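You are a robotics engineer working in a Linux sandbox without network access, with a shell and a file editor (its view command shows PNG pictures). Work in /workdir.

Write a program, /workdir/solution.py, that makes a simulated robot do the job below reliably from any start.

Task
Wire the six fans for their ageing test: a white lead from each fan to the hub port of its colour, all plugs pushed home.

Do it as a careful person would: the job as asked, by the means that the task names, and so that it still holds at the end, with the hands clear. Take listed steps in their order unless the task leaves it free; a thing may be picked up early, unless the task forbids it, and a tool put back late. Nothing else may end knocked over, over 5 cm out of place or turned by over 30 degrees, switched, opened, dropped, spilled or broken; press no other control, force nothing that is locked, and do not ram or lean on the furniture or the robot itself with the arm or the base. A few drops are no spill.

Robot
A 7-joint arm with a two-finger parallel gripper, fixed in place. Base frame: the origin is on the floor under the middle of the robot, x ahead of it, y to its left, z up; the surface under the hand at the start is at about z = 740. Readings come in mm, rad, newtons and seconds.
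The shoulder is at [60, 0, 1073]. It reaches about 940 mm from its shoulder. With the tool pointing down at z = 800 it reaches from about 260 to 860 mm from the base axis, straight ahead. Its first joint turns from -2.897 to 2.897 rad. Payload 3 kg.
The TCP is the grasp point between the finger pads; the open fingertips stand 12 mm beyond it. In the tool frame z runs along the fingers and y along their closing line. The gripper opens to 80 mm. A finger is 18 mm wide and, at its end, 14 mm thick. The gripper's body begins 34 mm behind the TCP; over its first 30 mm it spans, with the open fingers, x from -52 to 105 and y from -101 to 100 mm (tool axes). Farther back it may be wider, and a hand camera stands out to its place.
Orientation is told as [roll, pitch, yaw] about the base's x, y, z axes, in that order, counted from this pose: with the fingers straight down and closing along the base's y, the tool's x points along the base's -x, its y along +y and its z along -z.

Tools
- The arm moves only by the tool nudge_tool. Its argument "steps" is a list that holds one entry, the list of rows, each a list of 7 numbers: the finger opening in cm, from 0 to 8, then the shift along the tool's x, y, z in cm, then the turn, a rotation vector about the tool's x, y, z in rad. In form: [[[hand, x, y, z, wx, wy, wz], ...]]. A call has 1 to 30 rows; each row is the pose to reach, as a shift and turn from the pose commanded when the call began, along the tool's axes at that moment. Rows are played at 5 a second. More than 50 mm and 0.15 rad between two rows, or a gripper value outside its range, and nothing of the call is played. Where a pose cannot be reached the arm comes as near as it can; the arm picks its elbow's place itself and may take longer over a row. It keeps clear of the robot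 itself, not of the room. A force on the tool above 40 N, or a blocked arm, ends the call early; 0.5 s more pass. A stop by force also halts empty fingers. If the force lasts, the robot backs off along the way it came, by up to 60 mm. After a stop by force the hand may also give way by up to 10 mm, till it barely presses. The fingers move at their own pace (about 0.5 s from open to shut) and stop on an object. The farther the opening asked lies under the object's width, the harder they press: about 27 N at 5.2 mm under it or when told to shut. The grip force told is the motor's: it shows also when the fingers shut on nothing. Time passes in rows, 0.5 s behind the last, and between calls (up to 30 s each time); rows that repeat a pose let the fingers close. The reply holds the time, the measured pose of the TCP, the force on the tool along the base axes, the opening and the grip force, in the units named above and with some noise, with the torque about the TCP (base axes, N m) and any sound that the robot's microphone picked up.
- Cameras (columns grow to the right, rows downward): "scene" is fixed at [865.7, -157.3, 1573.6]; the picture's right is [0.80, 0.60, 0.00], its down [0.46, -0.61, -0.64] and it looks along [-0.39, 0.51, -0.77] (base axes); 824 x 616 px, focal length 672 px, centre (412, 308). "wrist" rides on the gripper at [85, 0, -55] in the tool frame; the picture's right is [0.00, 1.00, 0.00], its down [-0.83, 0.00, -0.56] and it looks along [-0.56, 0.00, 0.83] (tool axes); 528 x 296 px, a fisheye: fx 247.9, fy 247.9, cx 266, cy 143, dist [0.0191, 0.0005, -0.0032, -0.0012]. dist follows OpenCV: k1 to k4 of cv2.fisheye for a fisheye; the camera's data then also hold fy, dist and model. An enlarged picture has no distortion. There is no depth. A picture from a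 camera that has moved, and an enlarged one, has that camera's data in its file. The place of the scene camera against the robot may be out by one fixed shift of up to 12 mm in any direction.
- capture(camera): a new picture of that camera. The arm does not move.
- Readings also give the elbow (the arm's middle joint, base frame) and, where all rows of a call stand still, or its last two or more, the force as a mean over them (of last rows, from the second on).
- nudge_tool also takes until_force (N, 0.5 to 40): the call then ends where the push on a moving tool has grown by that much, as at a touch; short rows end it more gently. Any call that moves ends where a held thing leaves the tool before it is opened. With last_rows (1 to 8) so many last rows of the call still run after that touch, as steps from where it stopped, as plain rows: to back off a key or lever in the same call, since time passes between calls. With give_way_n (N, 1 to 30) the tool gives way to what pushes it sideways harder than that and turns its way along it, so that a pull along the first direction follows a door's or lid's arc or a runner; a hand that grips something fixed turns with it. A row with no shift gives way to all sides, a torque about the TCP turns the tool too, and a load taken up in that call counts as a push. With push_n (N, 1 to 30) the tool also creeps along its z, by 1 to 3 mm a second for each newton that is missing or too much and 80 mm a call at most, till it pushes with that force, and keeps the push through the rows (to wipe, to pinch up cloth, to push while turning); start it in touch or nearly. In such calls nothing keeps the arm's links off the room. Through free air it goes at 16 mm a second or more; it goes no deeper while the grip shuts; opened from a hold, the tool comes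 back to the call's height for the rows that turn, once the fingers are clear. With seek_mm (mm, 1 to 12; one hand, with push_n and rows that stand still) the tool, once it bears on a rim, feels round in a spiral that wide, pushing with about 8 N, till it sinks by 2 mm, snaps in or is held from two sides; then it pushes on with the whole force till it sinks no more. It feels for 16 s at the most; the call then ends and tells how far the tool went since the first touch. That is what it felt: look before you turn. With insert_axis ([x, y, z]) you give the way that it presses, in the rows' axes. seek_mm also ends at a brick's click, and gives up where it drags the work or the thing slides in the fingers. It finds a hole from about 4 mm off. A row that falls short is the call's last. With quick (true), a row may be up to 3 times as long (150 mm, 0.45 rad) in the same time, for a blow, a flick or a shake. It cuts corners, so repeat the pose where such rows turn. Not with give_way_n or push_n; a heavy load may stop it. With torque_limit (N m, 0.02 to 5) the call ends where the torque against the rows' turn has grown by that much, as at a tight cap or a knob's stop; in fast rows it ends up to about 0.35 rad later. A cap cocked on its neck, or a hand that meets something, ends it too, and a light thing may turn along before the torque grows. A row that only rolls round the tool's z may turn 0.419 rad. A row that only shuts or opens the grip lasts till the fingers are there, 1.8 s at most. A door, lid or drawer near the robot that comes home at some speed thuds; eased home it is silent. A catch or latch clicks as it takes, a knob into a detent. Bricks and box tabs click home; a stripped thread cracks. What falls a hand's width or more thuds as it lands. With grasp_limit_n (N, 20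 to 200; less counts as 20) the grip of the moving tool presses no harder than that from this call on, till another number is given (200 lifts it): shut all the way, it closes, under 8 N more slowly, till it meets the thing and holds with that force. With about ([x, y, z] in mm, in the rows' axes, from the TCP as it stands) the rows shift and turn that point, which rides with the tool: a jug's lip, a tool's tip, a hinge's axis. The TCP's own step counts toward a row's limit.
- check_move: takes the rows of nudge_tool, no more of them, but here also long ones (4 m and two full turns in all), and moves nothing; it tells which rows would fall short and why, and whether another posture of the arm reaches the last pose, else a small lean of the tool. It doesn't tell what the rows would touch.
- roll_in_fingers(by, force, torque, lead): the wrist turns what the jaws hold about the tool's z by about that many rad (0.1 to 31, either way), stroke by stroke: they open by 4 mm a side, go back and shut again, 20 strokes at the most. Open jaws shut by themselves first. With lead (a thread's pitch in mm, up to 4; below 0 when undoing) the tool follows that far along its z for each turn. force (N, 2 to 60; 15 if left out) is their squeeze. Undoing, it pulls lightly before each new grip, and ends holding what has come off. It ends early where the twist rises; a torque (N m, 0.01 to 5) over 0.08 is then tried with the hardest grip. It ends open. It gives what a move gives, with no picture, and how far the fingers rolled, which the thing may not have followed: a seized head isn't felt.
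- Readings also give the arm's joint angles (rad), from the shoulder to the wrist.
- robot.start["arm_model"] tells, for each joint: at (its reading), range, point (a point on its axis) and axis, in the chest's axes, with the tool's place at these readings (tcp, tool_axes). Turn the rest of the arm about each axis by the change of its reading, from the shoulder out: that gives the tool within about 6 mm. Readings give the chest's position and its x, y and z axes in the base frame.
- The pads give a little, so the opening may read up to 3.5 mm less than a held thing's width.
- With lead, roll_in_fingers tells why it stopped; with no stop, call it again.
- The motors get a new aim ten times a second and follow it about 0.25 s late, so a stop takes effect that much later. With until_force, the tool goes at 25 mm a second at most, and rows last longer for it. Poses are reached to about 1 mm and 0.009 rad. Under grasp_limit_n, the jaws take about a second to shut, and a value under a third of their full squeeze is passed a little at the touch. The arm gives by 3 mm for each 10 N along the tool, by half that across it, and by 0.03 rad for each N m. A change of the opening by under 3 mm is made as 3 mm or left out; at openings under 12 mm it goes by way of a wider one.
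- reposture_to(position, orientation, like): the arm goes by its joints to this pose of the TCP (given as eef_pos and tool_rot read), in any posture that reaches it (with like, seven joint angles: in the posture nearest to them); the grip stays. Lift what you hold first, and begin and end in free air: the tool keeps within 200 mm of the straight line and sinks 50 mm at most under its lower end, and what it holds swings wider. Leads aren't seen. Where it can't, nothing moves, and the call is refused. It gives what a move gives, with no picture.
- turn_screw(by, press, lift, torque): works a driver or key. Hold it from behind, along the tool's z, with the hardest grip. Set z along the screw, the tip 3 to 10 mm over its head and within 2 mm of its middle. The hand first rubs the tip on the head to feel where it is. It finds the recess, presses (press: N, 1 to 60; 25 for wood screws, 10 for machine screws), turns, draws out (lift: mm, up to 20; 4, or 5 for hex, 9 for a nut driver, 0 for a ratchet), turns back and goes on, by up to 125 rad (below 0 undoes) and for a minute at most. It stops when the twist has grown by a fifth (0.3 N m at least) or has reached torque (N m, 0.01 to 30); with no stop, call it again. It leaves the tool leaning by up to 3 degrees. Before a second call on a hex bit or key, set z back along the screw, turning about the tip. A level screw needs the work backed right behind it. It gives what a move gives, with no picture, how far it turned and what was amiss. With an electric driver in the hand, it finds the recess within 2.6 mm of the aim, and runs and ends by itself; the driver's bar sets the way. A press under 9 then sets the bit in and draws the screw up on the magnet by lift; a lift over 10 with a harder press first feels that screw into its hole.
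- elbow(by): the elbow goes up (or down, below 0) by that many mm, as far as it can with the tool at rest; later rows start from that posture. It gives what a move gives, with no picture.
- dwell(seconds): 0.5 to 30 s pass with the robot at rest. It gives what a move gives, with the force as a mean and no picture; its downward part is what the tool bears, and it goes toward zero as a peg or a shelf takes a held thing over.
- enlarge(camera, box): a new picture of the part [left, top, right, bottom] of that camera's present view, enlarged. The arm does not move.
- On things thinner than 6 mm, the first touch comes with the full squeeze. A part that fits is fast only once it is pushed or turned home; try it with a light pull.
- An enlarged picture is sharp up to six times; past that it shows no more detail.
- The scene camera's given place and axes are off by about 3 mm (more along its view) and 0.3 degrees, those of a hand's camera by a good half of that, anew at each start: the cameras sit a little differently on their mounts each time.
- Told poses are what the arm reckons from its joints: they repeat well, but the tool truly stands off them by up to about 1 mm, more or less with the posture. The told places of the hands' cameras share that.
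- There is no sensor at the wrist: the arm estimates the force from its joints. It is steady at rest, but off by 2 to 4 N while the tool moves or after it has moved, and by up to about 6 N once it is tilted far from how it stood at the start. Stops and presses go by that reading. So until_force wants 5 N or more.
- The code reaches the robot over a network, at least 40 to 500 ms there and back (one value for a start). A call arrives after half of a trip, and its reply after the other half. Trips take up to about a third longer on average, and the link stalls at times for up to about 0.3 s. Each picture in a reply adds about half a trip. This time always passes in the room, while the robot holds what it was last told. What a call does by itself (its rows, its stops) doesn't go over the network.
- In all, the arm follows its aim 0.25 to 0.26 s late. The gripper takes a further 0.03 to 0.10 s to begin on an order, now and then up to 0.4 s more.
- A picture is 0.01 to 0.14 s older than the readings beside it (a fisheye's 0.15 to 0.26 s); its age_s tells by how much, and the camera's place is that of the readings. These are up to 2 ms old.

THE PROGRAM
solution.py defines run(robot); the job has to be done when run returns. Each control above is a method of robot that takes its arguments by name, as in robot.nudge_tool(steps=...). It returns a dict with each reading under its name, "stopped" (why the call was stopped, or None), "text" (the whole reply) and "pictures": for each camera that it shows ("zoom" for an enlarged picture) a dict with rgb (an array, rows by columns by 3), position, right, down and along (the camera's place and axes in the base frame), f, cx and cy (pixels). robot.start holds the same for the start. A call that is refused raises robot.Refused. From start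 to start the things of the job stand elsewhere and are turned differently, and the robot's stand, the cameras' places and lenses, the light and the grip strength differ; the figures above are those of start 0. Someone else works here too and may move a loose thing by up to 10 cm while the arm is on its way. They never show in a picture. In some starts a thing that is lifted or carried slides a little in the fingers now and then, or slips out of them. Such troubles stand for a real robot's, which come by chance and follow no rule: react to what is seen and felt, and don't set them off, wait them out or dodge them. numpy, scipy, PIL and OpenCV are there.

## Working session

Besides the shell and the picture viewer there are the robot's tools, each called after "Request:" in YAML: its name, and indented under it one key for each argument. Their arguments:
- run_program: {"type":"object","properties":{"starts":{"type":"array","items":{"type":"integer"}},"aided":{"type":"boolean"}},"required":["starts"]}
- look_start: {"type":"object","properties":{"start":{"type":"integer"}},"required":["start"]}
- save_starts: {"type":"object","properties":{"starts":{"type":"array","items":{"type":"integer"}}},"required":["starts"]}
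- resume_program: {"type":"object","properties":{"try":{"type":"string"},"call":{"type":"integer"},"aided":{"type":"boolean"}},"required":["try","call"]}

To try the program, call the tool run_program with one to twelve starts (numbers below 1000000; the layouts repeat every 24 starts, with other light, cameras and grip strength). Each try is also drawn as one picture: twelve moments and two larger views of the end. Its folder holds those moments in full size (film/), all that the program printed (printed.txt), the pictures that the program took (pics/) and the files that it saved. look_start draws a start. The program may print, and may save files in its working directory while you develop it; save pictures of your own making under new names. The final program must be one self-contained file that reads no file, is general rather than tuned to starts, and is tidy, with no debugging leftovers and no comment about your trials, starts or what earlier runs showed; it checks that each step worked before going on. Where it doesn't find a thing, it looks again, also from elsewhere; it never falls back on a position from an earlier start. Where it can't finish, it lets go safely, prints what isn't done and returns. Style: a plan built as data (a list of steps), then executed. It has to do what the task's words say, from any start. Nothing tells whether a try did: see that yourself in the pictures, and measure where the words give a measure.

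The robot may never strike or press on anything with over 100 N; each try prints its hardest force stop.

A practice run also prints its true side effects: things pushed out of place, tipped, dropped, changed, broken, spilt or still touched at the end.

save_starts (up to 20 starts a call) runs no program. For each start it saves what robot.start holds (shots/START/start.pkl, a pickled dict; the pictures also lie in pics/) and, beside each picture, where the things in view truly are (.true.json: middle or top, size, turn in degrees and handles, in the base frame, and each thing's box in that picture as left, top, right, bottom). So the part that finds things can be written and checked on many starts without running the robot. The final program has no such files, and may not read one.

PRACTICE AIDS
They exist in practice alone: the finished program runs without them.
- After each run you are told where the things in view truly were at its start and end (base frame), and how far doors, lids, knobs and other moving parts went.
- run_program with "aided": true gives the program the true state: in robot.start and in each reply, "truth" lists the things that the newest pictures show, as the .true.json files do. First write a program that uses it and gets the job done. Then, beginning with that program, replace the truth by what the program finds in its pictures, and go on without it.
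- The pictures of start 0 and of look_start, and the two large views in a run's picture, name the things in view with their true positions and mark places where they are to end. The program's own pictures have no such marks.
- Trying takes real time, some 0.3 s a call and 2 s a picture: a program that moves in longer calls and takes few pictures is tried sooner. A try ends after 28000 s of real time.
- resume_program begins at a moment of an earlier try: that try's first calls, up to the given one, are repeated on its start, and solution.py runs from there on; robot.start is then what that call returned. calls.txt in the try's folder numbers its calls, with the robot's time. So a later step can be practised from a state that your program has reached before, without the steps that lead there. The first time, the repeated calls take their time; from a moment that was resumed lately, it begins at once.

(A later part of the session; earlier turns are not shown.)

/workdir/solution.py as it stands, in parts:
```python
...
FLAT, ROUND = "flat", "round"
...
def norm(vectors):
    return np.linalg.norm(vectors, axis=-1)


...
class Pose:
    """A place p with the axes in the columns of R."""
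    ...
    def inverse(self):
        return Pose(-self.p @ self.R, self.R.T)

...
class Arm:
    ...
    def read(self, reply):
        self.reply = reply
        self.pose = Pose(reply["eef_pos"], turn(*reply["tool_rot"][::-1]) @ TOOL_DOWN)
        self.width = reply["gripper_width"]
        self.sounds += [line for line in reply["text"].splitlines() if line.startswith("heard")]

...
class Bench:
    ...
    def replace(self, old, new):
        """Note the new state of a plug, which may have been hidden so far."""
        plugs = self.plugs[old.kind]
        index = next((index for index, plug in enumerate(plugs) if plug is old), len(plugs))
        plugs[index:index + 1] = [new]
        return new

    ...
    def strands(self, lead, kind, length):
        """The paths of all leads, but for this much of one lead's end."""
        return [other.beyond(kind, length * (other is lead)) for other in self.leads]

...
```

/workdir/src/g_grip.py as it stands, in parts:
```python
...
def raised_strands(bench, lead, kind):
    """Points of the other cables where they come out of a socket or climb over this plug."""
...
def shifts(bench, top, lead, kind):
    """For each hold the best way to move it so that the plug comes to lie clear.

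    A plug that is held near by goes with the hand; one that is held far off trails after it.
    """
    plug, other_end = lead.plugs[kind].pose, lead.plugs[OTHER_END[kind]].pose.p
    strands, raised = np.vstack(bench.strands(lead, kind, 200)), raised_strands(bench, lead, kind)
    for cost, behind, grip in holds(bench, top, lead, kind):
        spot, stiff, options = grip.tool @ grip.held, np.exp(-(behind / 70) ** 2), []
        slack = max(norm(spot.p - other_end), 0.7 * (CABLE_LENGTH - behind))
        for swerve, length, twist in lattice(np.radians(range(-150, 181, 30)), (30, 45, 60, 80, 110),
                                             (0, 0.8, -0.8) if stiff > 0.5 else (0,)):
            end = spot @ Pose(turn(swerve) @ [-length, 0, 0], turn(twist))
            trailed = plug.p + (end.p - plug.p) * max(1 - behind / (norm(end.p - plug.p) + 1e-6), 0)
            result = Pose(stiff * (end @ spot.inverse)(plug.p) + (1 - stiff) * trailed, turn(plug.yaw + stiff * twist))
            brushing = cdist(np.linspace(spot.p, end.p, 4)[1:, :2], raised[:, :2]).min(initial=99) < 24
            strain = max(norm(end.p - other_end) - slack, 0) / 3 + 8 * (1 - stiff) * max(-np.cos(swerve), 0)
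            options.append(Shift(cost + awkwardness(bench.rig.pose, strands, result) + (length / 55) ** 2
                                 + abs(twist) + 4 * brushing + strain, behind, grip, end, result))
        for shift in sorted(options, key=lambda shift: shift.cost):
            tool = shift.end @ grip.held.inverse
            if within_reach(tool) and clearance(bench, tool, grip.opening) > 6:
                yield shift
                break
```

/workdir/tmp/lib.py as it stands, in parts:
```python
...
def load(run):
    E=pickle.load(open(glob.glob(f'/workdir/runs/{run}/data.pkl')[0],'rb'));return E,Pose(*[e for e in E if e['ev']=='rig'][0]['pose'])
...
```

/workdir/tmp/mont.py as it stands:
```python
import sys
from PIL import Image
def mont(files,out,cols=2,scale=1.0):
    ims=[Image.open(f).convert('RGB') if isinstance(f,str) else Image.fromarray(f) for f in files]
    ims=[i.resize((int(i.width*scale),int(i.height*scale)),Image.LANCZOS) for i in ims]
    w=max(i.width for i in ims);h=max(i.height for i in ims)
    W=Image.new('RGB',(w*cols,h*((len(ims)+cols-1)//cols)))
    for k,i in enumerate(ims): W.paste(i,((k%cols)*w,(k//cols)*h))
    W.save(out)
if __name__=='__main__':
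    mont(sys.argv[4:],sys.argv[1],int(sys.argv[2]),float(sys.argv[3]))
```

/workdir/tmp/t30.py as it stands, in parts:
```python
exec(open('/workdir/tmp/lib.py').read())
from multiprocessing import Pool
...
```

View /workdir/tmp/a.png

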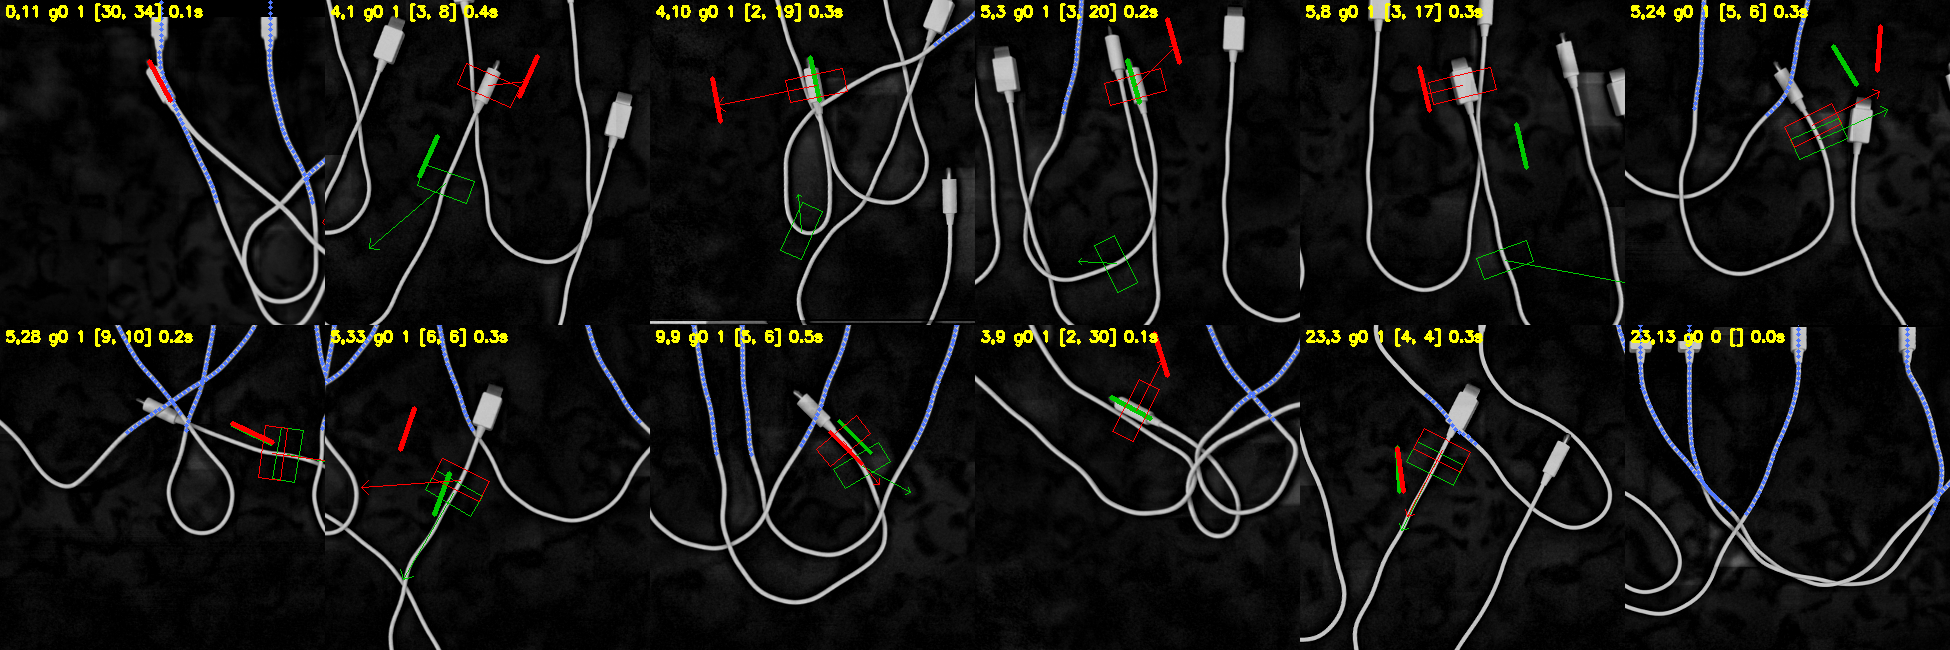

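```bash
cd /workdir && python - <<'E'
s=open('src/g_grip.py').read()
s=s.replace('''    strands, raised = np.vstack(bench.strands(lead, kind, 200)), raised_strands(bench, lead, kind)
''','''    strands = np.vstack(bench.strands(lead, kind, 200))
    tall = np.vstack([raised_strands(bench, lead, kind)]
                     + [other.pose.p for each in bench.leads for other in each.plugs.values() if other.pose is not plug])
''')
s=s.replace('''            brushing = cdist(np.linspace(spot.p, end.p, 4)[1:, :2], raised[:, :2]).min(initial=99) < 24
''','''            brushing = np.interp(cdist(np.linspace(spot.p, end.p, 5)[1:, :2], tall[:, :2]).min(), (8, 32), (8, 0))
''').replace("4 * brushing","brushing")
open('src/g_grip.py','w').write(s)
E
cat src/[a-z]_*.py > solution.py; python tmp/t30.py 010_start5,24 010_start9,9
cat > tmp/judge.py <<'E'
exec(open('/workdir/tmp/lib.py').read())
for d in sorted(glob.glob(f'/workdir/runs/{sys.argv[1]}*/data.pkl')):
    run=d.split('/')[-2];E,rig=load(run);circ=[e for e in E if e['ev']=='rig'][0]['circ'];N=max(e.get('n',0) for e in E);res={}
    for e in E:
        if e.get('n')==N and e.get('truth'):
            T=e['truth']
            for a,b,c in zip(T,T[1:],T[2:]):
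                if [t['name'] for t in (a,b,c)]==['test lead','flat plug','round plug']:
                    out=[]
                    for k,t in ((FLAT,b),(ROUND,c)):
                        col,p=min((x[k] for x in circ),key=lambda s:norm(s[1]-t['centre']));q=Pose(p,rig.R).inverse(t['centre'])+[8,0,0]
                        out.append((col[:3],round(q[0],1)) if norm(q)<8 else ('-',0))
                    res[out[0][0],out[1][0]]=(float(out[0][1]),float(out[1][1]))
    print(run,'OK' if len(res)==6 and all(a==b!='-' for a,b in res) else 'FAIL',' '.join(f"{a if a==b else a+'/'+b}{v}".replace(' ','') for (a,b),v in res.items()))
E
python tmp/judge.py 010_start[07]
```

```text
010_start0 FAIL pur(0.4,0.8) pin(-0.3,0.2) yel(0.1,-1.8) gre(0.2,-0.1) blu(-0.5,-1.4)
010_start7 FAIL pur(-0.4,-0.9) gre(-0.4,-0.2) blu(0.3,0.5) pin(0.3,-0.9) yel(-0.4,-0.2)
```

Request:
run_program:
  starts: [3,4,5,6,9,23,1,2]
  aided: true

```text
start 3: the program ran to its end; ended at 816 s after 594 calls; force stops 0; side effects: none; picture: runs/011_start3/film.png
truly, at the start (base frame, mm): test lead middle [644.0, -213.0, 743.0]; flat plug middle [782.0, -238.0, 744.0], turned -120.0 degrees; round plug middle [748.0, -315.0, 745.0], turned -117.0 degrees; test lead middle [591.0, -208.0, 743.0]; flat plug middle [674.0, -325.0, 745.0], turned -158.0 degrees; round plug middle [595.0, -350.0, 745.0], turned -162.0 degrees; test lead middle [446.0, -414.0, 742.0]; flat plug middle [584.0, -448.0, 744.0], turned -121.0 degrees; round plug middle [541.0, -520.0, 745.0], turned -121.0 degrees; test lead middle [340.0, -424.0, 743.0]; flat plug middle [482.0, -437.0, 744.0], turned -112.0 degrees; round plug middle [450.0, -515.0, 745.0], turned -112.0 degrees; test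 lead middle [257.0, -586.0, 742.0]; flat plug middle [376.0, -665.0, 744.0], turned -140.0 degrees; round plug middle [312.0, -718.0, 745.0], turned -140.0 degrees; test lead middle [40.0, -696.0, 742.0]
truly, at the end (base frame, mm): test lead middle [583.0, -358.0, 776.0]; flat plug middle [557.0, -523.0, 782.0], turned -135.0 degrees; round plug middle [753.0, -328.0, 782.0], turned -135.0 degrees; test lead middle [557.0, -406.0, 764.0]; flat plug middle [506.0, -574.0, 782.0], turned -135.0 degrees; round plug middle [696.0, -385.0, 782.0], turned -135.0 degrees; test lead middle [513.0, -405.0, 758.0]; flat plug middle [583.0, -498.0, 782.0], turned -135.0 degrees; round plug middle [640.0, -441.0, 782.0], turned -135.0 degrees; test lead middle [317.0, -605.0, 760.0]; flat plug middle [481.0, -600.0, 782.0], turned -135.0 degrees; round plug middle [286.0, -795.0, 782.0], turned -135.0 degrees; test lead middle [363.0, -548.0, 759.0]; flat plug middle [532.0, -548.0, 782.0], turned -135.0 degrees; round plug middle [399.0, -682.0, 782.0], turned -135.0 degrees; test lead middle [312.0, -584.0, 760.0]
S the arm fell short of its goal (None). S S S S S All six fans are wired. real 1002 s, 594 calls

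start 4: the program ran to its end; ended at 663 s after 511 calls; force stops 0; side effects: none; picture: runs/011_start4/film.png
truly, at the start (base frame, mm): test lead middle [170.0, 378.0, 742.0]; flat plug middle [246.0, 499.0, 744.0], turned -49.0 degrees; round plug middle [301.0, 436.0, 745.0], turned -49.0 degrees; test lead middle [320.0, 410.0, 743.0]; flat plug middle [356.0, 548.0, 744.0], turned -32.0 degrees; round plug middle [428.0, 503.0, 745.0], turned -32.0 degrees; test lead middle [304.0, 313.0, 743.0]; flat plug middle [414.0, 404.0, 745.0], turned -66.0 degrees; round plug middle [447.0, 325.0, 745.0], turned -69.0 degrees; test lead middle [435.0, 265.0, 742.0]; flat plug middle [487.0, 398.0, 744.0], turned -38.0 degrees; round plug middle [553.0, 345.0, 745.0], turned -39.0 degrees; test lead middle [402.0, 133.0, 743.0]; flat plug middle [500.0, 233.0, 745.0], turned -60.0 degrees; round plug middle [545.0, 161.0, 745.0], turned -64.0 degrees; test lead middle [589.0, -38.0, 742.0]
truly, at the end (base frame, mm): test lead middle [390.0, 384.0, 761.0]; flat plug middle [574.0, 365.0, 782.0], turned 135.0 degrees; round plug middle [385.0, 555.0, 782.0], turned 135.0 degrees; test lead middle [369.0, 394.0, 764.0]; flat plug middle [498.0, 442.0, 782.0], turned -45.0 degrees; round plug middle [441.0, 498.0, 782.0], turned -45.0 degrees; test lead middle [357.0, 427.0, 761.0]; flat plug middle [523.0, 416.0, 782.0], turned 135.0 degrees; round plug middle [328.0, 611.0, 782.0], turned -45.0 degrees; test lead middle [528.0, 230.0, 759.0]; flat plug middle [549.0, 390.0, 782.0], turned -45.0 degrees; round plug middle [682.0, 258.0, 782.0], turned -45.0 degrees; test lead middle [595.0, 161.0, 757.0]; flat plug middle [625.0,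 314.0, 782.0], turned -45.0 degrees; round plug middle [738.0, 201.0, 782.0], turned -45.0 degrees; test lead middle [613.0, 161.0, 763.0]
S other leads have shifted. S other leads have shifted. S S All six fans are wired. real 820 s, 511 calls

start 5: the program ran to its end; ended at 1085 s after 944 calls; force stops 0; side effects: none; picture: runs/011_start5/film.png
truly, at the start (base frame, mm): test lead middle [381.0, 438.0, 742.0]; flat plug middle [425.0, 573.0, 744.0], turned -35.0 degrees; round plug middle [494.0, 525.0, 745.0], turned -35.0 degrees; test lead middle [439.0, 317.0, 743.0]; flat plug middle [478.0, 455.0, 745.0], turned -37.0 degrees; round plug middle [555.0, 404.0, 745.0], turned -36.0 degrees; test lead middle [433.0, 329.0, 744.0]; flat plug middle [527.0, 435.0, 744.0], turned -62.0 degrees; round plug middle [573.0, 360.0, 746.0], turned -56.0 degrees; test lead middle [558.0, 227.0, 742.0]; flat plug middle [631.0, 350.0, 744.0], turned -48.0 degrees; round plug middle [688.0, 288.0, 745.0], turned -48.0 degrees; test lead middle [597.0, 118.0, 743.0]; flat plug middle [631.0, 257.0, 745.0], turned -31.0 degrees; round plug middle [704.0, 214.0, 745.0], turned -31.0 degrees; test lead middle [688.0, 21.0, 742.0]
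truly, at the end (base frame, mm): test lead middle [505.0, 460.0, 764.0]; flat plug middle [680.0, 400.0, 782.0], turned -45.0 degrees; round plug middle [491.0, 590.0, 782.0], turned -45.0 degrees; test lead middle [479.0, 469.0, 759.0]; flat plug middle [629.0, 451.0, 782.0], turned 136.0 degrees; round plug middle [434.0, 646.0, 782.0], turned 135.0 degrees; test lead middle [622.0, 282.0, 756.0]; flat plug middle [655.0, 426.0, 782.0], turned -45.0 degrees; round plug middle [788.0, 293.0, 782.0], turned -45.0 degrees; test lead middle [674.0, 264.0, 761.0]; flat plug middle [731.0, 349.0, 782.0], turned -45.0 degrees; round plug middle [844.0, 236.0, 782.0], turned -46.0 degrees; test lead middle [544.0, 388.0, 768.0]; flat plug middle [604.0, 476.0, 782.0], turned -45.0 degrees; round plug middle [547.0, 533.0, 782.0], turned -45.0 degrees; test lead middle [719.0, 196.0, 760.0]
the socket is out of reach with the plug held like this. other leads have shifted. other leads have shifted. S the plug did not snap in. the plug is not seen where it was. S S S the plug did not snap in. S S a plug is not home. S S the socket is out of reach with the plug held like this. S S the socket is out of reach with the plug held like this. the socket is out of reach with the plug held like this. All six fans are wired. real 1733 s, 944 calls

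start 6: the program ran to its end; ended at 565 s after 491 calls; force stops 0; side effects: none; picture: runs/011_start6/film.png
truly, at the start (base frame, mm): test lead middle [173.0, 327.0, 741.0]; flat plug middle [250.0, 447.0, 744.0], turned -50.0 degrees; round plug middle [305.0, 383.0, 745.0], turned -50.0 degrees; test lead middle [217.0, 386.0, 742.0]; flat plug middle [305.0, 497.0, 744.0], turned -56.0 degrees; round plug middle [353.0, 428.0, 745.0], turned -56.0 degrees; test lead middle [380.0, 334.0, 743.0]; flat plug middle [415.0, 480.0, 744.0], turned -48.0 degrees; round plug middle [472.0, 417.0, 745.0], turned -48.0 degrees; test lead middle [387.0, 202.0, 742.0]; flat plug middle [424.0, 340.0, 744.0], turned -32.0 degrees; round plug middle [495.0, 295.0, 745.0], turned -32.0 degrees; test lead middle [405.0, 75.0, 738.0]; flat plug middle [476.0, 198.0, 744.0], turned -47.0 degrees; round plug middle [533.0, 137.0, 746.0], turned -48.0 degrees; test lead middle [682.0, 8.0, 742.0]
truly, at the end (base frame, mm): test lead middle [351.0, 432.0, 772.0]; flat plug middle [523.0, 416.0, 782.0], turned -45.0 degrees; round plug middle [328.0, 611.0, 782.0], turned -45.0 degrees; test lead middle [377.0, 386.0, 758.0]; flat plug middle [498.0, 441.0, 782.0], turned -45.0 degrees; round plug middle [441.0, 498.0, 782.0], turned -45.0 degrees; test lead middle [592.0, 165.0, 756.0]; flat plug middle [625.0, 314.0, 782.0], turned -45.0 degrees; round plug middle [738.0, 201.0, 782.0], turned -45.0 degrees; test lead middle [523.0, 235.0, 758.0]; flat plug middle [549.0, 390.0, 782.0], turned -45.0 degrees; round plug middle [682.0, 258.0, 782.0], turned -45.0 degrees; test lead middle [405.0, 378.0, 771.0]; flat plug middle [574.0, 365.0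, 782.0], turned -45.0 degrees; round plug middle [385.0, 555.0, 782.0], turned -45.0 degrees; test lead middle [613.0, 160.0, 761.0]
S S S S All six fans are wired. real 748 s, 491 calls

start 9: the program ran to its end; ended at 1024 s after 928 calls; force stops 0; side effects: none; picture: runs/011_start9/film.png
truly, at the start (base frame, mm): test lead middle [137.0, 658.0, 742.0]; flat plug middle [235.0, 762.0, 744.0], turned -61.0 degrees; round plug middle [276.0, 689.0, 745.0], turned -61.0 degrees; test lead middle [299.0, 583.0, 743.0]; flat plug middle [347.0, 720.0, 744.0], turned -35.0 degrees; round plug middle [411.0, 667.0, 745.0], turned -38.0 degrees; test lead middle [298.0, 465.0, 743.0]; flat plug middle [405.0, 563.0, 744.0], turned -64.0 degrees; round plug middle [441.0, 472.0, 745.0], turned -69.0 degrees; test lead middle [415.0, 357.0, 742.0]; flat plug middle [507.0, 466.0, 744.0], turned -57.0 degrees; round plug middle [553.0, 396.0, 745.0], turned -57.0 degrees; test lead middle [628.0, 257.0, 742.0]; flat plug middle [622.0, 400.0, 744.0], turned -15.0 degrees; round plug middle [704.0, 378.0, 745.0], turned -15.0 degrees; test lead middle [829.0, 120.0, 742.0]
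truly, at the end (base frame, mm): test lead middle [137.0, 658.0, 742.0]; flat plug middle [235.0, 762.0, 744.0], turned -61.0 degrees; round plug middle [276.0, 689.0, 745.0], turned -61.0 degrees; test lead middle [429.0, 543.0, 755.0]; flat plug middle [351.0, 718.0, 744.0], turned 7.0 degrees; round plug middle [477.0, 608.0, 748.0], turned 35.0 degrees; test lead middle [520.0, 379.0, 760.0]; flat plug middle [549.0, 532.0, 782.0], turned -45.0 degrees; round plug middle [682.0, 399.0, 782.0], turned -45.0 degrees; test lead middle [408.0, 524.0, 772.0]; flat plug middle [574.0, 506.0, 782.0], turned -45.0 degrees; round plug middle [385.0, 696.0, 782.0], turned -45.0 degrees; test lead middle [582.0, 314.0, 759.0]; flat plug middle [625.0, 455.0, 782.0], turned -45.0 degrees; round plug middle [738.0, 343.0, 782.0], turned -45.0 degrees; test lead middle [565.0, 320.0, 752.0]
 along its cable. the fingers have no room at the plug or along its cable. the fingers have no room at the plug or along its cable. the fingers have no room at the plug or along its cable. the fingers have no room at the plug or along its cable. the fingers have no room at the plug or along its cable. the fingers have no room at the plug or along its cable. the fingers have no room at the plug or along its cable. the fingers have no room at the plug or along its cable. the fingers have no room at the plug or along its cable. the fingers have no room at the plug or along its cable. the fingers have no room at the plug or along its cable. the fingers have no room at the plug or along its cable. the fingers have no room at the plug or along its cable. the fingers have no room at the plug or along its cable. the fingers have no room at the plug or along its cable. the fingers have no room at the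 plug or along its cable. the fingers have no room at the plug or along its cable. the fingers have no room at the plug or along its cable. the fingers have no room at the plug or along its cable. the fingers have no room at the plug or along its cable. the fingers have no room at the plug or along its cable. the fingers have no room at the plug or along its cable. the fingers have no room at the plug or along its cable. the fingers have no room at the plug or along its cable. the fingers have no room at the plug or along its cable. the fingers have no room at the plug or along its cable. the fingers have no room at the plug or along its cable. the fingers have no room at the plug or along its cable. the fingers have no room at the plug or along its cable. the fingers have no room at the plug or along its cable. the fingers have no room at the plug or along its cable. the fingers have no room at the plug or along its cable. the fingers have no room at the plug or along its cable. the fingers have no room at the plug or along its cable. the fingers have no room at the plug or along its cable. the fingers have no room at the plug or along its cable. the fingers have no room at the plug or along its cable. the fingers have no room at the plug or along its cable. the fingers have no room at the plug or along its cable. the fingers have no room at the plug or along its cable. the fingers have no room at the plug or along its cable. the fingers have no room at the plug or along its cable. Not done: these fans are not surely wired: orange, pink, purple. real 1463 s, 928 calls

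start 23: the program ran to its end; ended at 458 s after 408 calls; force stops 0; side effects: none; picture: runs/011_start23/film.png
truly, at the start (base frame, mm): test lead middle [80.0, 628.0, 742.0]; flat plug middle [193.0, 714.0, 744.0], turned -70.0 degrees; round plug middle [222.0, 635.0, 745.0], turned -70.0 degrees; test lead middle [258.0, 542.0, 742.0]; flat plug middle [285.0, 682.0, 744.0], turned -28.0 degrees; round plug middle [359.0, 642.0, 745.0], turned -28.0 degrees; test lead middle [317.0, 419.0, 742.0]; flat plug middle [433.0, 501.0, 744.0], turned -72.0 degrees; round plug middle [459.0, 421.0, 746.0], turned -72.0 degrees; test lead middle [442.0, 463.0, 744.0]; flat plug middle [451.0, 615.0, 744.0], turned -50.0 degrees; round plug middle [506.0, 551.0, 745.0], turned -50.0 degrees; test lead middle [538.0, 335.0, 745.0]; flat plug middle [621.0, 461.0, 744.0], turned -65.0 degrees; round plug middle [656.0, 385.0, 745.0], turned -65.0 degrees; test lead middle [548.0, 224.0, 742.0]
truly, at the end (base frame, mm): test lead middle [306.0, 618.0, 766.0]; flat plug middle [488.0, 593.0, 782.0], turned -45.0 degrees; round plug middle [293.0, 788.0, 782.0], turned 131.0 degrees; test lead middle [346.0, 558.0, 759.0]; flat plug middle [462.0, 618.0, 782.0], turned -45.0 degrees; round plug middle [406.0, 675.0, 782.0], turned -45.0 degrees; test lead middle [367.0, 551.0, 762.0]; flat plug middle [539.0, 542.0, 782.0], turned 135.0 degrees; round plug middle [349.0, 731.0, 782.0], turned -45.0 degrees; test lead middle [524.0, 391.0, 762.0]; flat plug middle [513.0, 567.0, 782.0], turned -45.0 degrees; round plug middle [646.0, 434.0, 782.0], turned -45.0 degrees; test lead middle [593.0, 328.0, 762.0]; flat plug middle [564.0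, 516.0, 782.0], turned -45.0 degrees; round plug middle [760.0, 321.0, 782.0], turned -45.0 degrees; test lead middle [550.0, 347.0, 756.0]
All six fans are wired. real 599 s, 408 calls

start 1: the program ran to its end; ended at 1411 s after 1130 calls; force stops 0; side effects: none; picture: runs/011_start1/film.png
truly, at the start (base frame, mm): test lead middle [614.0, -164.0, 742.0]; flat plug middle [756.0, -181.0, 744.0], turned -114.0 degrees; round plug middle [722.0, -258.0, 745.0], turned -114.0 degrees; test lead middle [437.0, -298.0, 742.0]; flat plug middle [577.0, -327.0, 744.0], turned -119.0 degrees; round plug middle [536.0, -401.0, 745.0], turned -119.0 degrees; test lead middle [542.0, -322.0, 743.0]; flat plug middle [674.0, -377.0, 744.0], turned -130.0 degrees; round plug middle [620.0, -442.0, 745.0], turned -130.0 degrees; test lead middle [408.0, -444.0, 743.0]; flat plug middle [549.0, -470.0, 744.0], turned -117.0 degrees; round plug middle [510.0, -543.0, 745.0], turned -119.0 degrees; test lead middle [333.0, -509.0, 743.0]; flat plug middle [433.0, -610.0, 744.0], turned -146.0 degrees; round plug middle [359.0, -650.0, 745.0], turned -154.0 degrees; test lead middle [114.0, -583.0, 742.0]
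truly, at the end (base frame, mm): test lead middle [617.0, -311.0, 771.0]; flat plug middle [592.0, -488.0, 782.0], turned -135.0 degrees; round plug middle [788.0, -293.0, 782.0], turned -135.0 degrees; test lead middle [542.0, -368.0, 761.0]; flat plug middle [618.0, -462.0, 782.0], turned -135.0 degrees; round plug middle [675.0, -406.0, 782.0], turned -135.0 degrees; test lead middle [480.0, -477.0, 764.0]; flat plug middle [567.0, -514.0, 782.0], turned -135.0 degrees; round plug middle [434.0, -646.0, 782.0], turned -134.0 degrees; test lead middle [557.0, -415.0, 762.0]; flat plug middle [542.0, -539.0, 782.0], turned -135.0 degrees; round plug middle [731.0, -350.0, 782.0], turned -134.0 degrees; test lead middle [403.0, -534.0, 757.0]; flat plug middle [491.0, -590.0, 782.0], turned -135.0 degrees; round plug middle [378.0, -703.0, 782.0], turned -135.0 degrees; test lead middle [337.0, -579.0, 759.0]
other leads have shifted. S S S S S S S S S S S S S S S S S S the fingers shut to 0.0 mm on what should be 11.0 mm wide. the fingers shut to 0.0 mm on what should be 11.0 mm wide. the fingers shut to 0.0 mm on what should be 11.0 mm wide. S S S the plug did not snap in. S the lead is not where it was. S a plug is not home. All six fans are wired. real 1731 s, 1130 calls

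start 2: the program ran to its end; ended at 1091 s after 853 calls; force stops 0; side effects: none; picture: runs/011_start2/film.png
truly, at the start (base frame, mm): test lead middle [457.0, 306.0, 742.0]; flat plug middle [596.0, 273.0, 744.0], turned -121.0 degrees; round plug middle [553.0, 200.0, 745.0], turned -121.0 degrees; test lead middle [383.0, 146.0, 743.0]; flat plug middle [516.0, 94.0, 744.0], turned -128.0 degrees; round plug middle [464.0, 29.0, 746.0], turned -128.0 degrees; test lead middle [485.0, 18.0, 742.0]; flat plug middle [626.0, -2.0, 744.0], turned -115.0 degrees; round plug middle [591.0, -78.0, 745.0], turned -115.0 degrees; test lead middle [382.0, -175.0, 742.0]; flat plug middle [522.0, -147.0, 744.0], turned -96.0 degrees; round plug middle [513.0, -230.0, 745.0], turned -96.0 degrees; test lead middle [459.0, -262.0, 743.0]; flat plug middle [597.0, -295.0, 744.0], turned -120.0 degrees; round plug middle [556.0, -368.0, 745.0], turned -121.0 degrees; test lead middle [466.0, -466.0, 742.0]
truly, at the end (base frame, mm): test lead middle [505.0, 66.0, 772.0]; flat plug middle [614.0, -76.0, 782.0], turned -90.0 degrees; round plug middle [614.0, 200.0, 782.0], turned -90.0 degrees; test lead middle [497.0, -43.0, 761.0]; flat plug middle [613.0, -40.0, 783.0], turned -87.0 degrees; round plug middle [614.0, 40.0, 782.0], turned -90.0 degrees; test lead middle [509.0, -158.0, 761.0]; flat plug middle [614.0, -112.0, 782.0], turned -90.0 degrees; round plug middle [614.0, -300.0, 782.0], turned -90.0 degrees; test lead middle [528.0, -55.0, 771.0]; flat plug middle [614.0, -148.0, 782.0], turned -90.0 degrees; round plug middle [614.0, 119.0, 782.0], turned -87.0 degrees; test lead middle [506.0, -248.0, 757.0]; flat plug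 middle [614.0, -220.0, 782.0], turned -90.0 degrees; round plug middle [613.0, -379.0, 782.0], turned -92.0 degrees; test lead middle [498.0, -322.0, 759.0]
S other leads have shifted. S the fingers shut to 0.0 mm on what should be 3.5 mm wide. the fingers shut to 0.0 mm on what should be 3.5 mm wide. the fingers shut to 0.0 mm on what should be 3.5 mm wide. the fingers shut to 0.0 mm on what should be 3.5 mm wide. the fingers shut to 0.0 mm on what should be 3.5 mm wide. the fingers shut to 0.0 mm on what should be 3.5 mm wide. the fingers shut to 0.0 mm on what should be 3.5 mm wide. the fingers shut to 0.0 mm on what should be 3.5 mm wide. S S S S the fingers have no room at the plug or along its cable. the fingers have no room at the plug or along its cable. the fingers have no room at the plug or along its cable. the fingers have no room at the plug or along its cable. the fingers have no room at the plug or along its cable. the fingers have no room at the plug or along its cable. the fingers have no room at the plug or along its cable. S All six fans are wired. real 1319 s, 853 calls
```

```bash
cd /workdir && wc -l src/*.py && cat src/a_head.py src/b_arm.py
```

```text
  168 src/a_head.py
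  127 src/b_arm.py
  129 src/c_rig.py
  185 src/d_plugs.py
   86 src/e_trace.py
  178 src/f_bench.py
  169 src/g_grip.py
  206 src/h_steps.py
  130 src/i_plan.py
   98 src/z_debug.py
 1476 total
"""Wire six fans to the hub ports of their colours.

Lengths are in mm. The rig's frame has its origin on the table under the middle of the hub's
front, x into the sockets, y along the row and z up. A plug's frame has its origin in the middle
of its white body and x toward its metal tip.
"""
import functools
import itertools
from collections import namedtuple

import cv2
import numpy as np
from scipy import ndimage
from scipy.optimize import linear_sum_assignment
from scipy.spatial.distance import cdist
from scipy.spatial.transform import Rotation

FLAT, ROUND = "flat", "round"
OTHER_END = {FLAT: ROUND, ROUND: FLAT}

# The parts.
LEADS = 6
HUB_HEIGHT, HUB_HALF_WIDTH, PORT_PITCH, SOCKET_HEIGHT = 70.0, 113.0, 36.0, 42.0
RIG_HALF_WIDTH, TABLE_DEPTH = 372.0, 340.0
BODY_HALF, TIP_LENGTH, BOOT_LENGTH = 13.0, 9.0, 10.0
PLUG_WIDTH = {FLAT: 16.0, ROUND: 11.0}
PLUG_HEIGHT = {FLAT: 9.0, ROUND: 11.0}
CABLE_RADIUS, CABLE_LENGTH = 1.75, 454.0

# The robot.
NOMINAL_TABLE = 740.0
SHOULDER = np.array([60.0, 0.0, 1073.0])
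WRIST_IN_TOOL = np.array([0.0, 0.0, -207.0])
WRIST_OFFSET, ARM_REACH = 88.0, 706.0
WRIST_MIDDLE, WRIST_RANGE = 0.785, 2.65
CAMERA_IN_TOOL, CAMERA_LEAN = np.array([85.0, 0.0, -55.0]), 0.598
FINGER_TIP, FINGER_HALF, FINGER_THICK = 12.0, 9.0, 14.5
TOOL_DOWN = np.diag([-1.0, 1.0, -1.0])
UP = np.array([0.0, 0.0, 1.0])

# The work.
SURVEY_HALF_WIDTH, UNTRACED, SURE = 600.0, 60.0, 10.0
CARRY_HEIGHT, TRAVEL_HEIGHT, CABLE_OPENING, STAND_OFF = 62.0, 105.0, 13.0, 12.0
STRIDE, MOST_PLANS = 4.0, 50


class Trouble(Exception):
    """A step did not have the result that it should have."""


# ---------------------------------------------------------------- geometry

def turn(yaw=0.0, pitch=0.0, roll=0.0):
    return Rotation.from_euler("xyz", [roll, pitch, yaw]).as_matrix()


def wrap(angle):
    return (angle + np.pi) % (2 * np.pi) - np.pi


def heading(angle):
    return np.stack([np.cos(angle), np.sin(angle)], -1)


def direction(vector):
    return np.arctan2(vector[1], vector[0])


def norm(vectors):
    return np.linalg.norm(vectors, axis=-1)


def lattice(*ticks):
    return np.array(list(itertools.product(*ticks)), float)


class Pose:
    """A place p with the axes in the columns of R."""

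    def __init__(self, p=(0, 0, 0), R=np.eye(3)):
        self.p, self.R = np.array(p, float), np.array(R, float)

    def __call__(self, points):
        return np.asarray(points, float) @ self.R.T + self.p

    def __matmul__(self, other):
        return Pose(self(other.p), self.R @ other.R)

    @property
    def inverse(self):
        return Pose(-self.p @ self.R, self.R.T)

    @property
    def yaw(self):
        return direction(self.R[:, 0])

    def shifted(self, shift):
        return Pose(self.p + shift, self.R)

    def nudged(self, twist):
        """Shifted along and turned about its own axes."""
        return self @ Pose(twist[:3], Rotation.from_rotvec(twist[3:]).as_matrix())


def stretch(tool):
    """How far the wrist is from the shoulder with the tool at this pose."""
    to_flange = tool(WRIST_IN_TOOL) - SHOULDER
    along = to_flange @ tool.R[:, 2]
    return np.hypot(along, np.sqrt(to_flange @ to_flange - along ** 2) - WRIST_OFFSET)


def bearing(point):
    return direction(point - SHOULDER)


def wrist_turn(tool):
    """How far the last joint is from the middle of its range with the tool at this pose."""
    return wrap(tool.yaw + np.pi - bearing(tool.p) - WRIST_MIDDLE)


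def within_reach(tool):
    return stretch(tool) < ARM_REACH and abs(wrist_turn(tool)) < WRIST_RANGE


def halfway(start, end):
    """The pose between two poses of the tool, on the way that keeps the last joint in its range."""
    swing = wrist_turn(end) - wrist_turn(start) + bearing(end.p) - bearing(start.p)
    rest = Rotation.from_matrix((turn(swing) @ start.R).T @ end.R).as_rotvec()
    return Pose((start.p + end.p) / 2, turn(swing / 2) @ start.R @ Rotation.from_rotvec(rest / 2).as_matrix())


def sample(image, xy):
    """The image's values at these [column, row] places, interpolated."""
    places = np.asarray(xy, np.float32).reshape(-1, 2)
    grid = np.resize(places, (len(places) // 64 + 1, 64, 2))
    values = cv2.remap(image, grid, None, cv2.INTER_LINEAR, borderMode=cv2.BORDER_REPLICATE)
    return values.ravel()[:len(places)].reshape(xy.shape[:-1])


class View:
    """A picture without distortion and the camera that took it."""

    def __init__(self, picture, offset=np.zeros(3)):
        self.rgb = np.ascontiguousarray(picture["rgb"])
        axes = np.column_stack([picture["right"], picture["down"], picture["along"]])
        self.eye = Pose(picture["position"] + offset, axes)
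        self.f, self.centre = picture["f"], np.array([picture["cx"], picture["cy"]])

    def project(self, points):
        local = self.eye.inverse(points)
        return local[..., :2] / local[..., 2:] * self.f + self.centre

    def flatten(self, plane, scale, size):
        """The picture laid on the plane's x (columns) and y (rows), and where it covers it."""
        lens = np.array([[self.f, 0, self.centre[0]], [0, self.f, self.centre[1]], [0, 0, 1]])
        local = self.eye.inverse @ plane
        warp = lens @ np.column_stack([local.R[:, :2] * scale, local.p])
        flags = cv2.INTER_LINEAR | cv2.WARP_INVERSE_MAP
        inner = np.pad(np.full(np.subtract(self.rgb.shape[:2], 4), 255, np.uint8), 2)
        depth = np.add.outer(warp[2, 1] * np.arange(size[1]), warp[2, 0] * np.arange(size[0]))
        covered = (cv2.warpPerspective(inner, warp, size, flags=flags) == 255) & (depth > -warp[2, 2])
        return cv2.warpPerspective(self.rgb, warp, size, flags=flags) * covered[..., None], covered

    def slide(self, point, plane_point, normal):
        """Where the line of sight through the point meets the plane."""
        sight = point - self.eye.p
        return self.eye.p + sight * ((plane_point - self.eye.p) @ normal) / (sight @ normal)


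# ---------------------------------------------------------------- the arm and its camera

class Arm:
    """Moves the tool between poses of the base frame and takes the wrist's pictures."""

    def __init__(self, robot):
        self.robot = robot
        self.lens = robot.start["pictures"]["wrist"]
        self.camera_error, self.table = np.zeros(3), NOMINAL_TABLE
        self.sounds = []
        self.opening = min(80.0, robot.start["gripper_width"])
        self.read(robot.start)
        self.aim, self.settled = self.pose, True

    def call(self, control, **arguments):
        try:
            return getattr(self.robot, control)(**arguments)
        except self.robot.Refused as refusal:
            raise Trouble(f"{control} was refused ({refusal})") from refusal

    def read(self, reply):
        self.reply = reply
        self.pose = Pose(reply["eef_pos"], turn(*reply["tool_rot"][::-1]) @ TOOL_DOWN)
        self.width = reply["gripper_width"]
        self.sounds += [line for line in reply["text"].splitlines() if line.startswith("heard")]

    def heard(self, sound):
        """Whether this sound has been heard since it was last asked for."""
        before, self.sounds = self.sounds, [line.replace(sound, "") for line in self.sounds]
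        return before != self.sounds

    def play(self, poses, **options):
        """One call with a row for each pose; tells whether it ran to its end."""
        rows = []
        for pose in poses:
            step = self.aim.inverse @ pose
            rows.append([float(value) for value in
                         (self.opening / 10, *step.p / 10, *Rotation.from_matrix(step.R).as_rotvec())])
        self.read(self.call("nudge_tool", steps=[rows], **options))
        self.settled = all(pose is self.aim for pose in poses) and not options
        miss = poses[-1].inverse @ self.pose
        if self.reply["stopped"] or "push_n" in options or norm(miss.p) > 10:
            self.aim = self.pose
        else:
            self.aim = poses[-1].nudged(0.15 * np.r_[miss.p, Rotation.from_matrix(miss.R).as_rotvec()])
        return not self.reply["stopped"]

    def move(self, *goals, speed=200.0, **options):
        """Go through the goals on straight lines; tells whether nothing stopped it."""
        poses, last = [], self.aim
        for goal in goals:
            step = last.inverse @ goal
            twist = np.r_[step.p, Rotation.from_matrix(step.R).as_rotvec()]
            count = int(max(norm(twist[:3]) / (speed / 5), norm(twist[3:]) / 0.13) + 0.999)
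            poses += [last.nudged(twist * (k + 1) / count) for k in range(count)]
            last = goal
        return all(self.play(poses[k:k + 30], **options) for k in range(0, len(poses), 30))

    def reach(self, *goals, **options):
        """As move, but the last goal has to be reached."""
        if not self.move(*goals, **options) or norm(self.pose.p - goals[-1].p) > 6:
            raise Trouble(f"the arm fell short of its goal ({self.reply['stopped']})")

    def travel(self, goal):
        """Go to the goal above everything on the table, turning the wrist the way it has room."""
        high = [pose.shifted(max(self.table + TRAVEL_HEIGHT - pose.p[2], 0) * UP) for pose in (self.aim, goal)]
        self.reach(high[0], halfway(*high), high[1], goal)

    def grip(self, opening):
        self.opening = opening
        self.play([self.aim] * 2)

    def look(self, points):
        """An enlarged wrist picture that just holds these points."""
        if not self.settled:
            self.play([self.aim])
        lens = self.lens
        matrix = np.array([[lens["f"], 0, lens["cx"]], [0, lens["fy"], lens["cy"]], [0, 0, 1]])
        dist = np.array(lens["dist"], float)
        eye = self.pose @ Pose(CAMERA_IN_TOOL, turn(pitch=-CAMERA_LEAN) @ turn(np.pi / 2))
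        local = eye.inverse(points)
        wanted = local[:, :2] / local[:, 2:]
        middle, half = (wanted.min(0) + wanted.max(0)) / 2, np.ptp(wanted, axis=0).max() / 2
        aim, reach = middle, 20.0
        for _ in range(8):
            pixel = cv2.fisheye.distortPoints(aim.reshape(1, 1, 2), matrix, dist)[0, 0]
            size = np.array(lens["rgb"].shape[1::-1])
            pixel = np.clip(pixel, 8, size - 8)
            corners = np.clip(pixel + lattice((-reach, reach), (-8, 8)), 0, size)
            shown = cv2.fisheye.undistortPoints(corners[None], matrix, dist)[0]
            aim = aim + 0.7 * (middle - (shown.min(0) + shown.max(0)) / 2)
            reach = max(8.0, reach * (2 * half / np.ptp(shown, axis=0).max()) ** 0.7)
        box = [int(round(value)) for value in (*corners[0], *corners[-1])]
        picture = self.call("enlarge", camera="wrist", box=box)["pictures"]["zoom"]
        return View(picture, self.pose.R @ self.camera_error)

    def calibrate(self):
        """Find how the camera sits on its mount, from the seams between pads and fingers."""
        view = self.look(self.pose(lattice((-10, 10), (-56, 56), (-8, 14))))
        seam = self.width / 2 + 9.8
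        points = np.vstack([lattice((8.8,), (-seam, seam), np.linspace(-4, 8, 10)),
                            lattice(np.linspace(-7, 7, 10), (0.7 - seam, seam - 0.7), (-6,))])
        outward = np.sign(points) * [0, 0.25, 0]
        light = np.sqrt(view.rgb.mean(2, dtype=np.float32))
        error = np.zeros(3)
        for step, blur in ((0.8, 2.0), (0.15, 0.8)):
            image = cv2.GaussianBlur(light, (0, 0), blur)
            errors = error + step * lattice(*[range(-8, 9)] * 3)
            white, black = (sample(image, view.project(self.pose(points + side - errors[:, None])))
                            for side in (outward, -outward))
            error = errors[(white - black).sum(1).argmax()]
        self.camera_error = self.camera_error + error


def camera_pose(place, yaw, lean):
    """The tool's pose that has the camera at this place, leaning that far from straight down.

    A place that is too far off is drawn in toward the robot.
    """
    axes = turn(yaw, CAMERA_LEAN - lean) @ TOOL_DOWN
    tool = Pose(place - axes @ CAMERA_IN_TOOL, axes)
    while stretch(tool) > ARM_REACH - 10:
        inward = (SHOULDER - tool.p) * [1, 1, 0]
        tool = tool.shifted(5 * inward / norm(inward))
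    return tool
```

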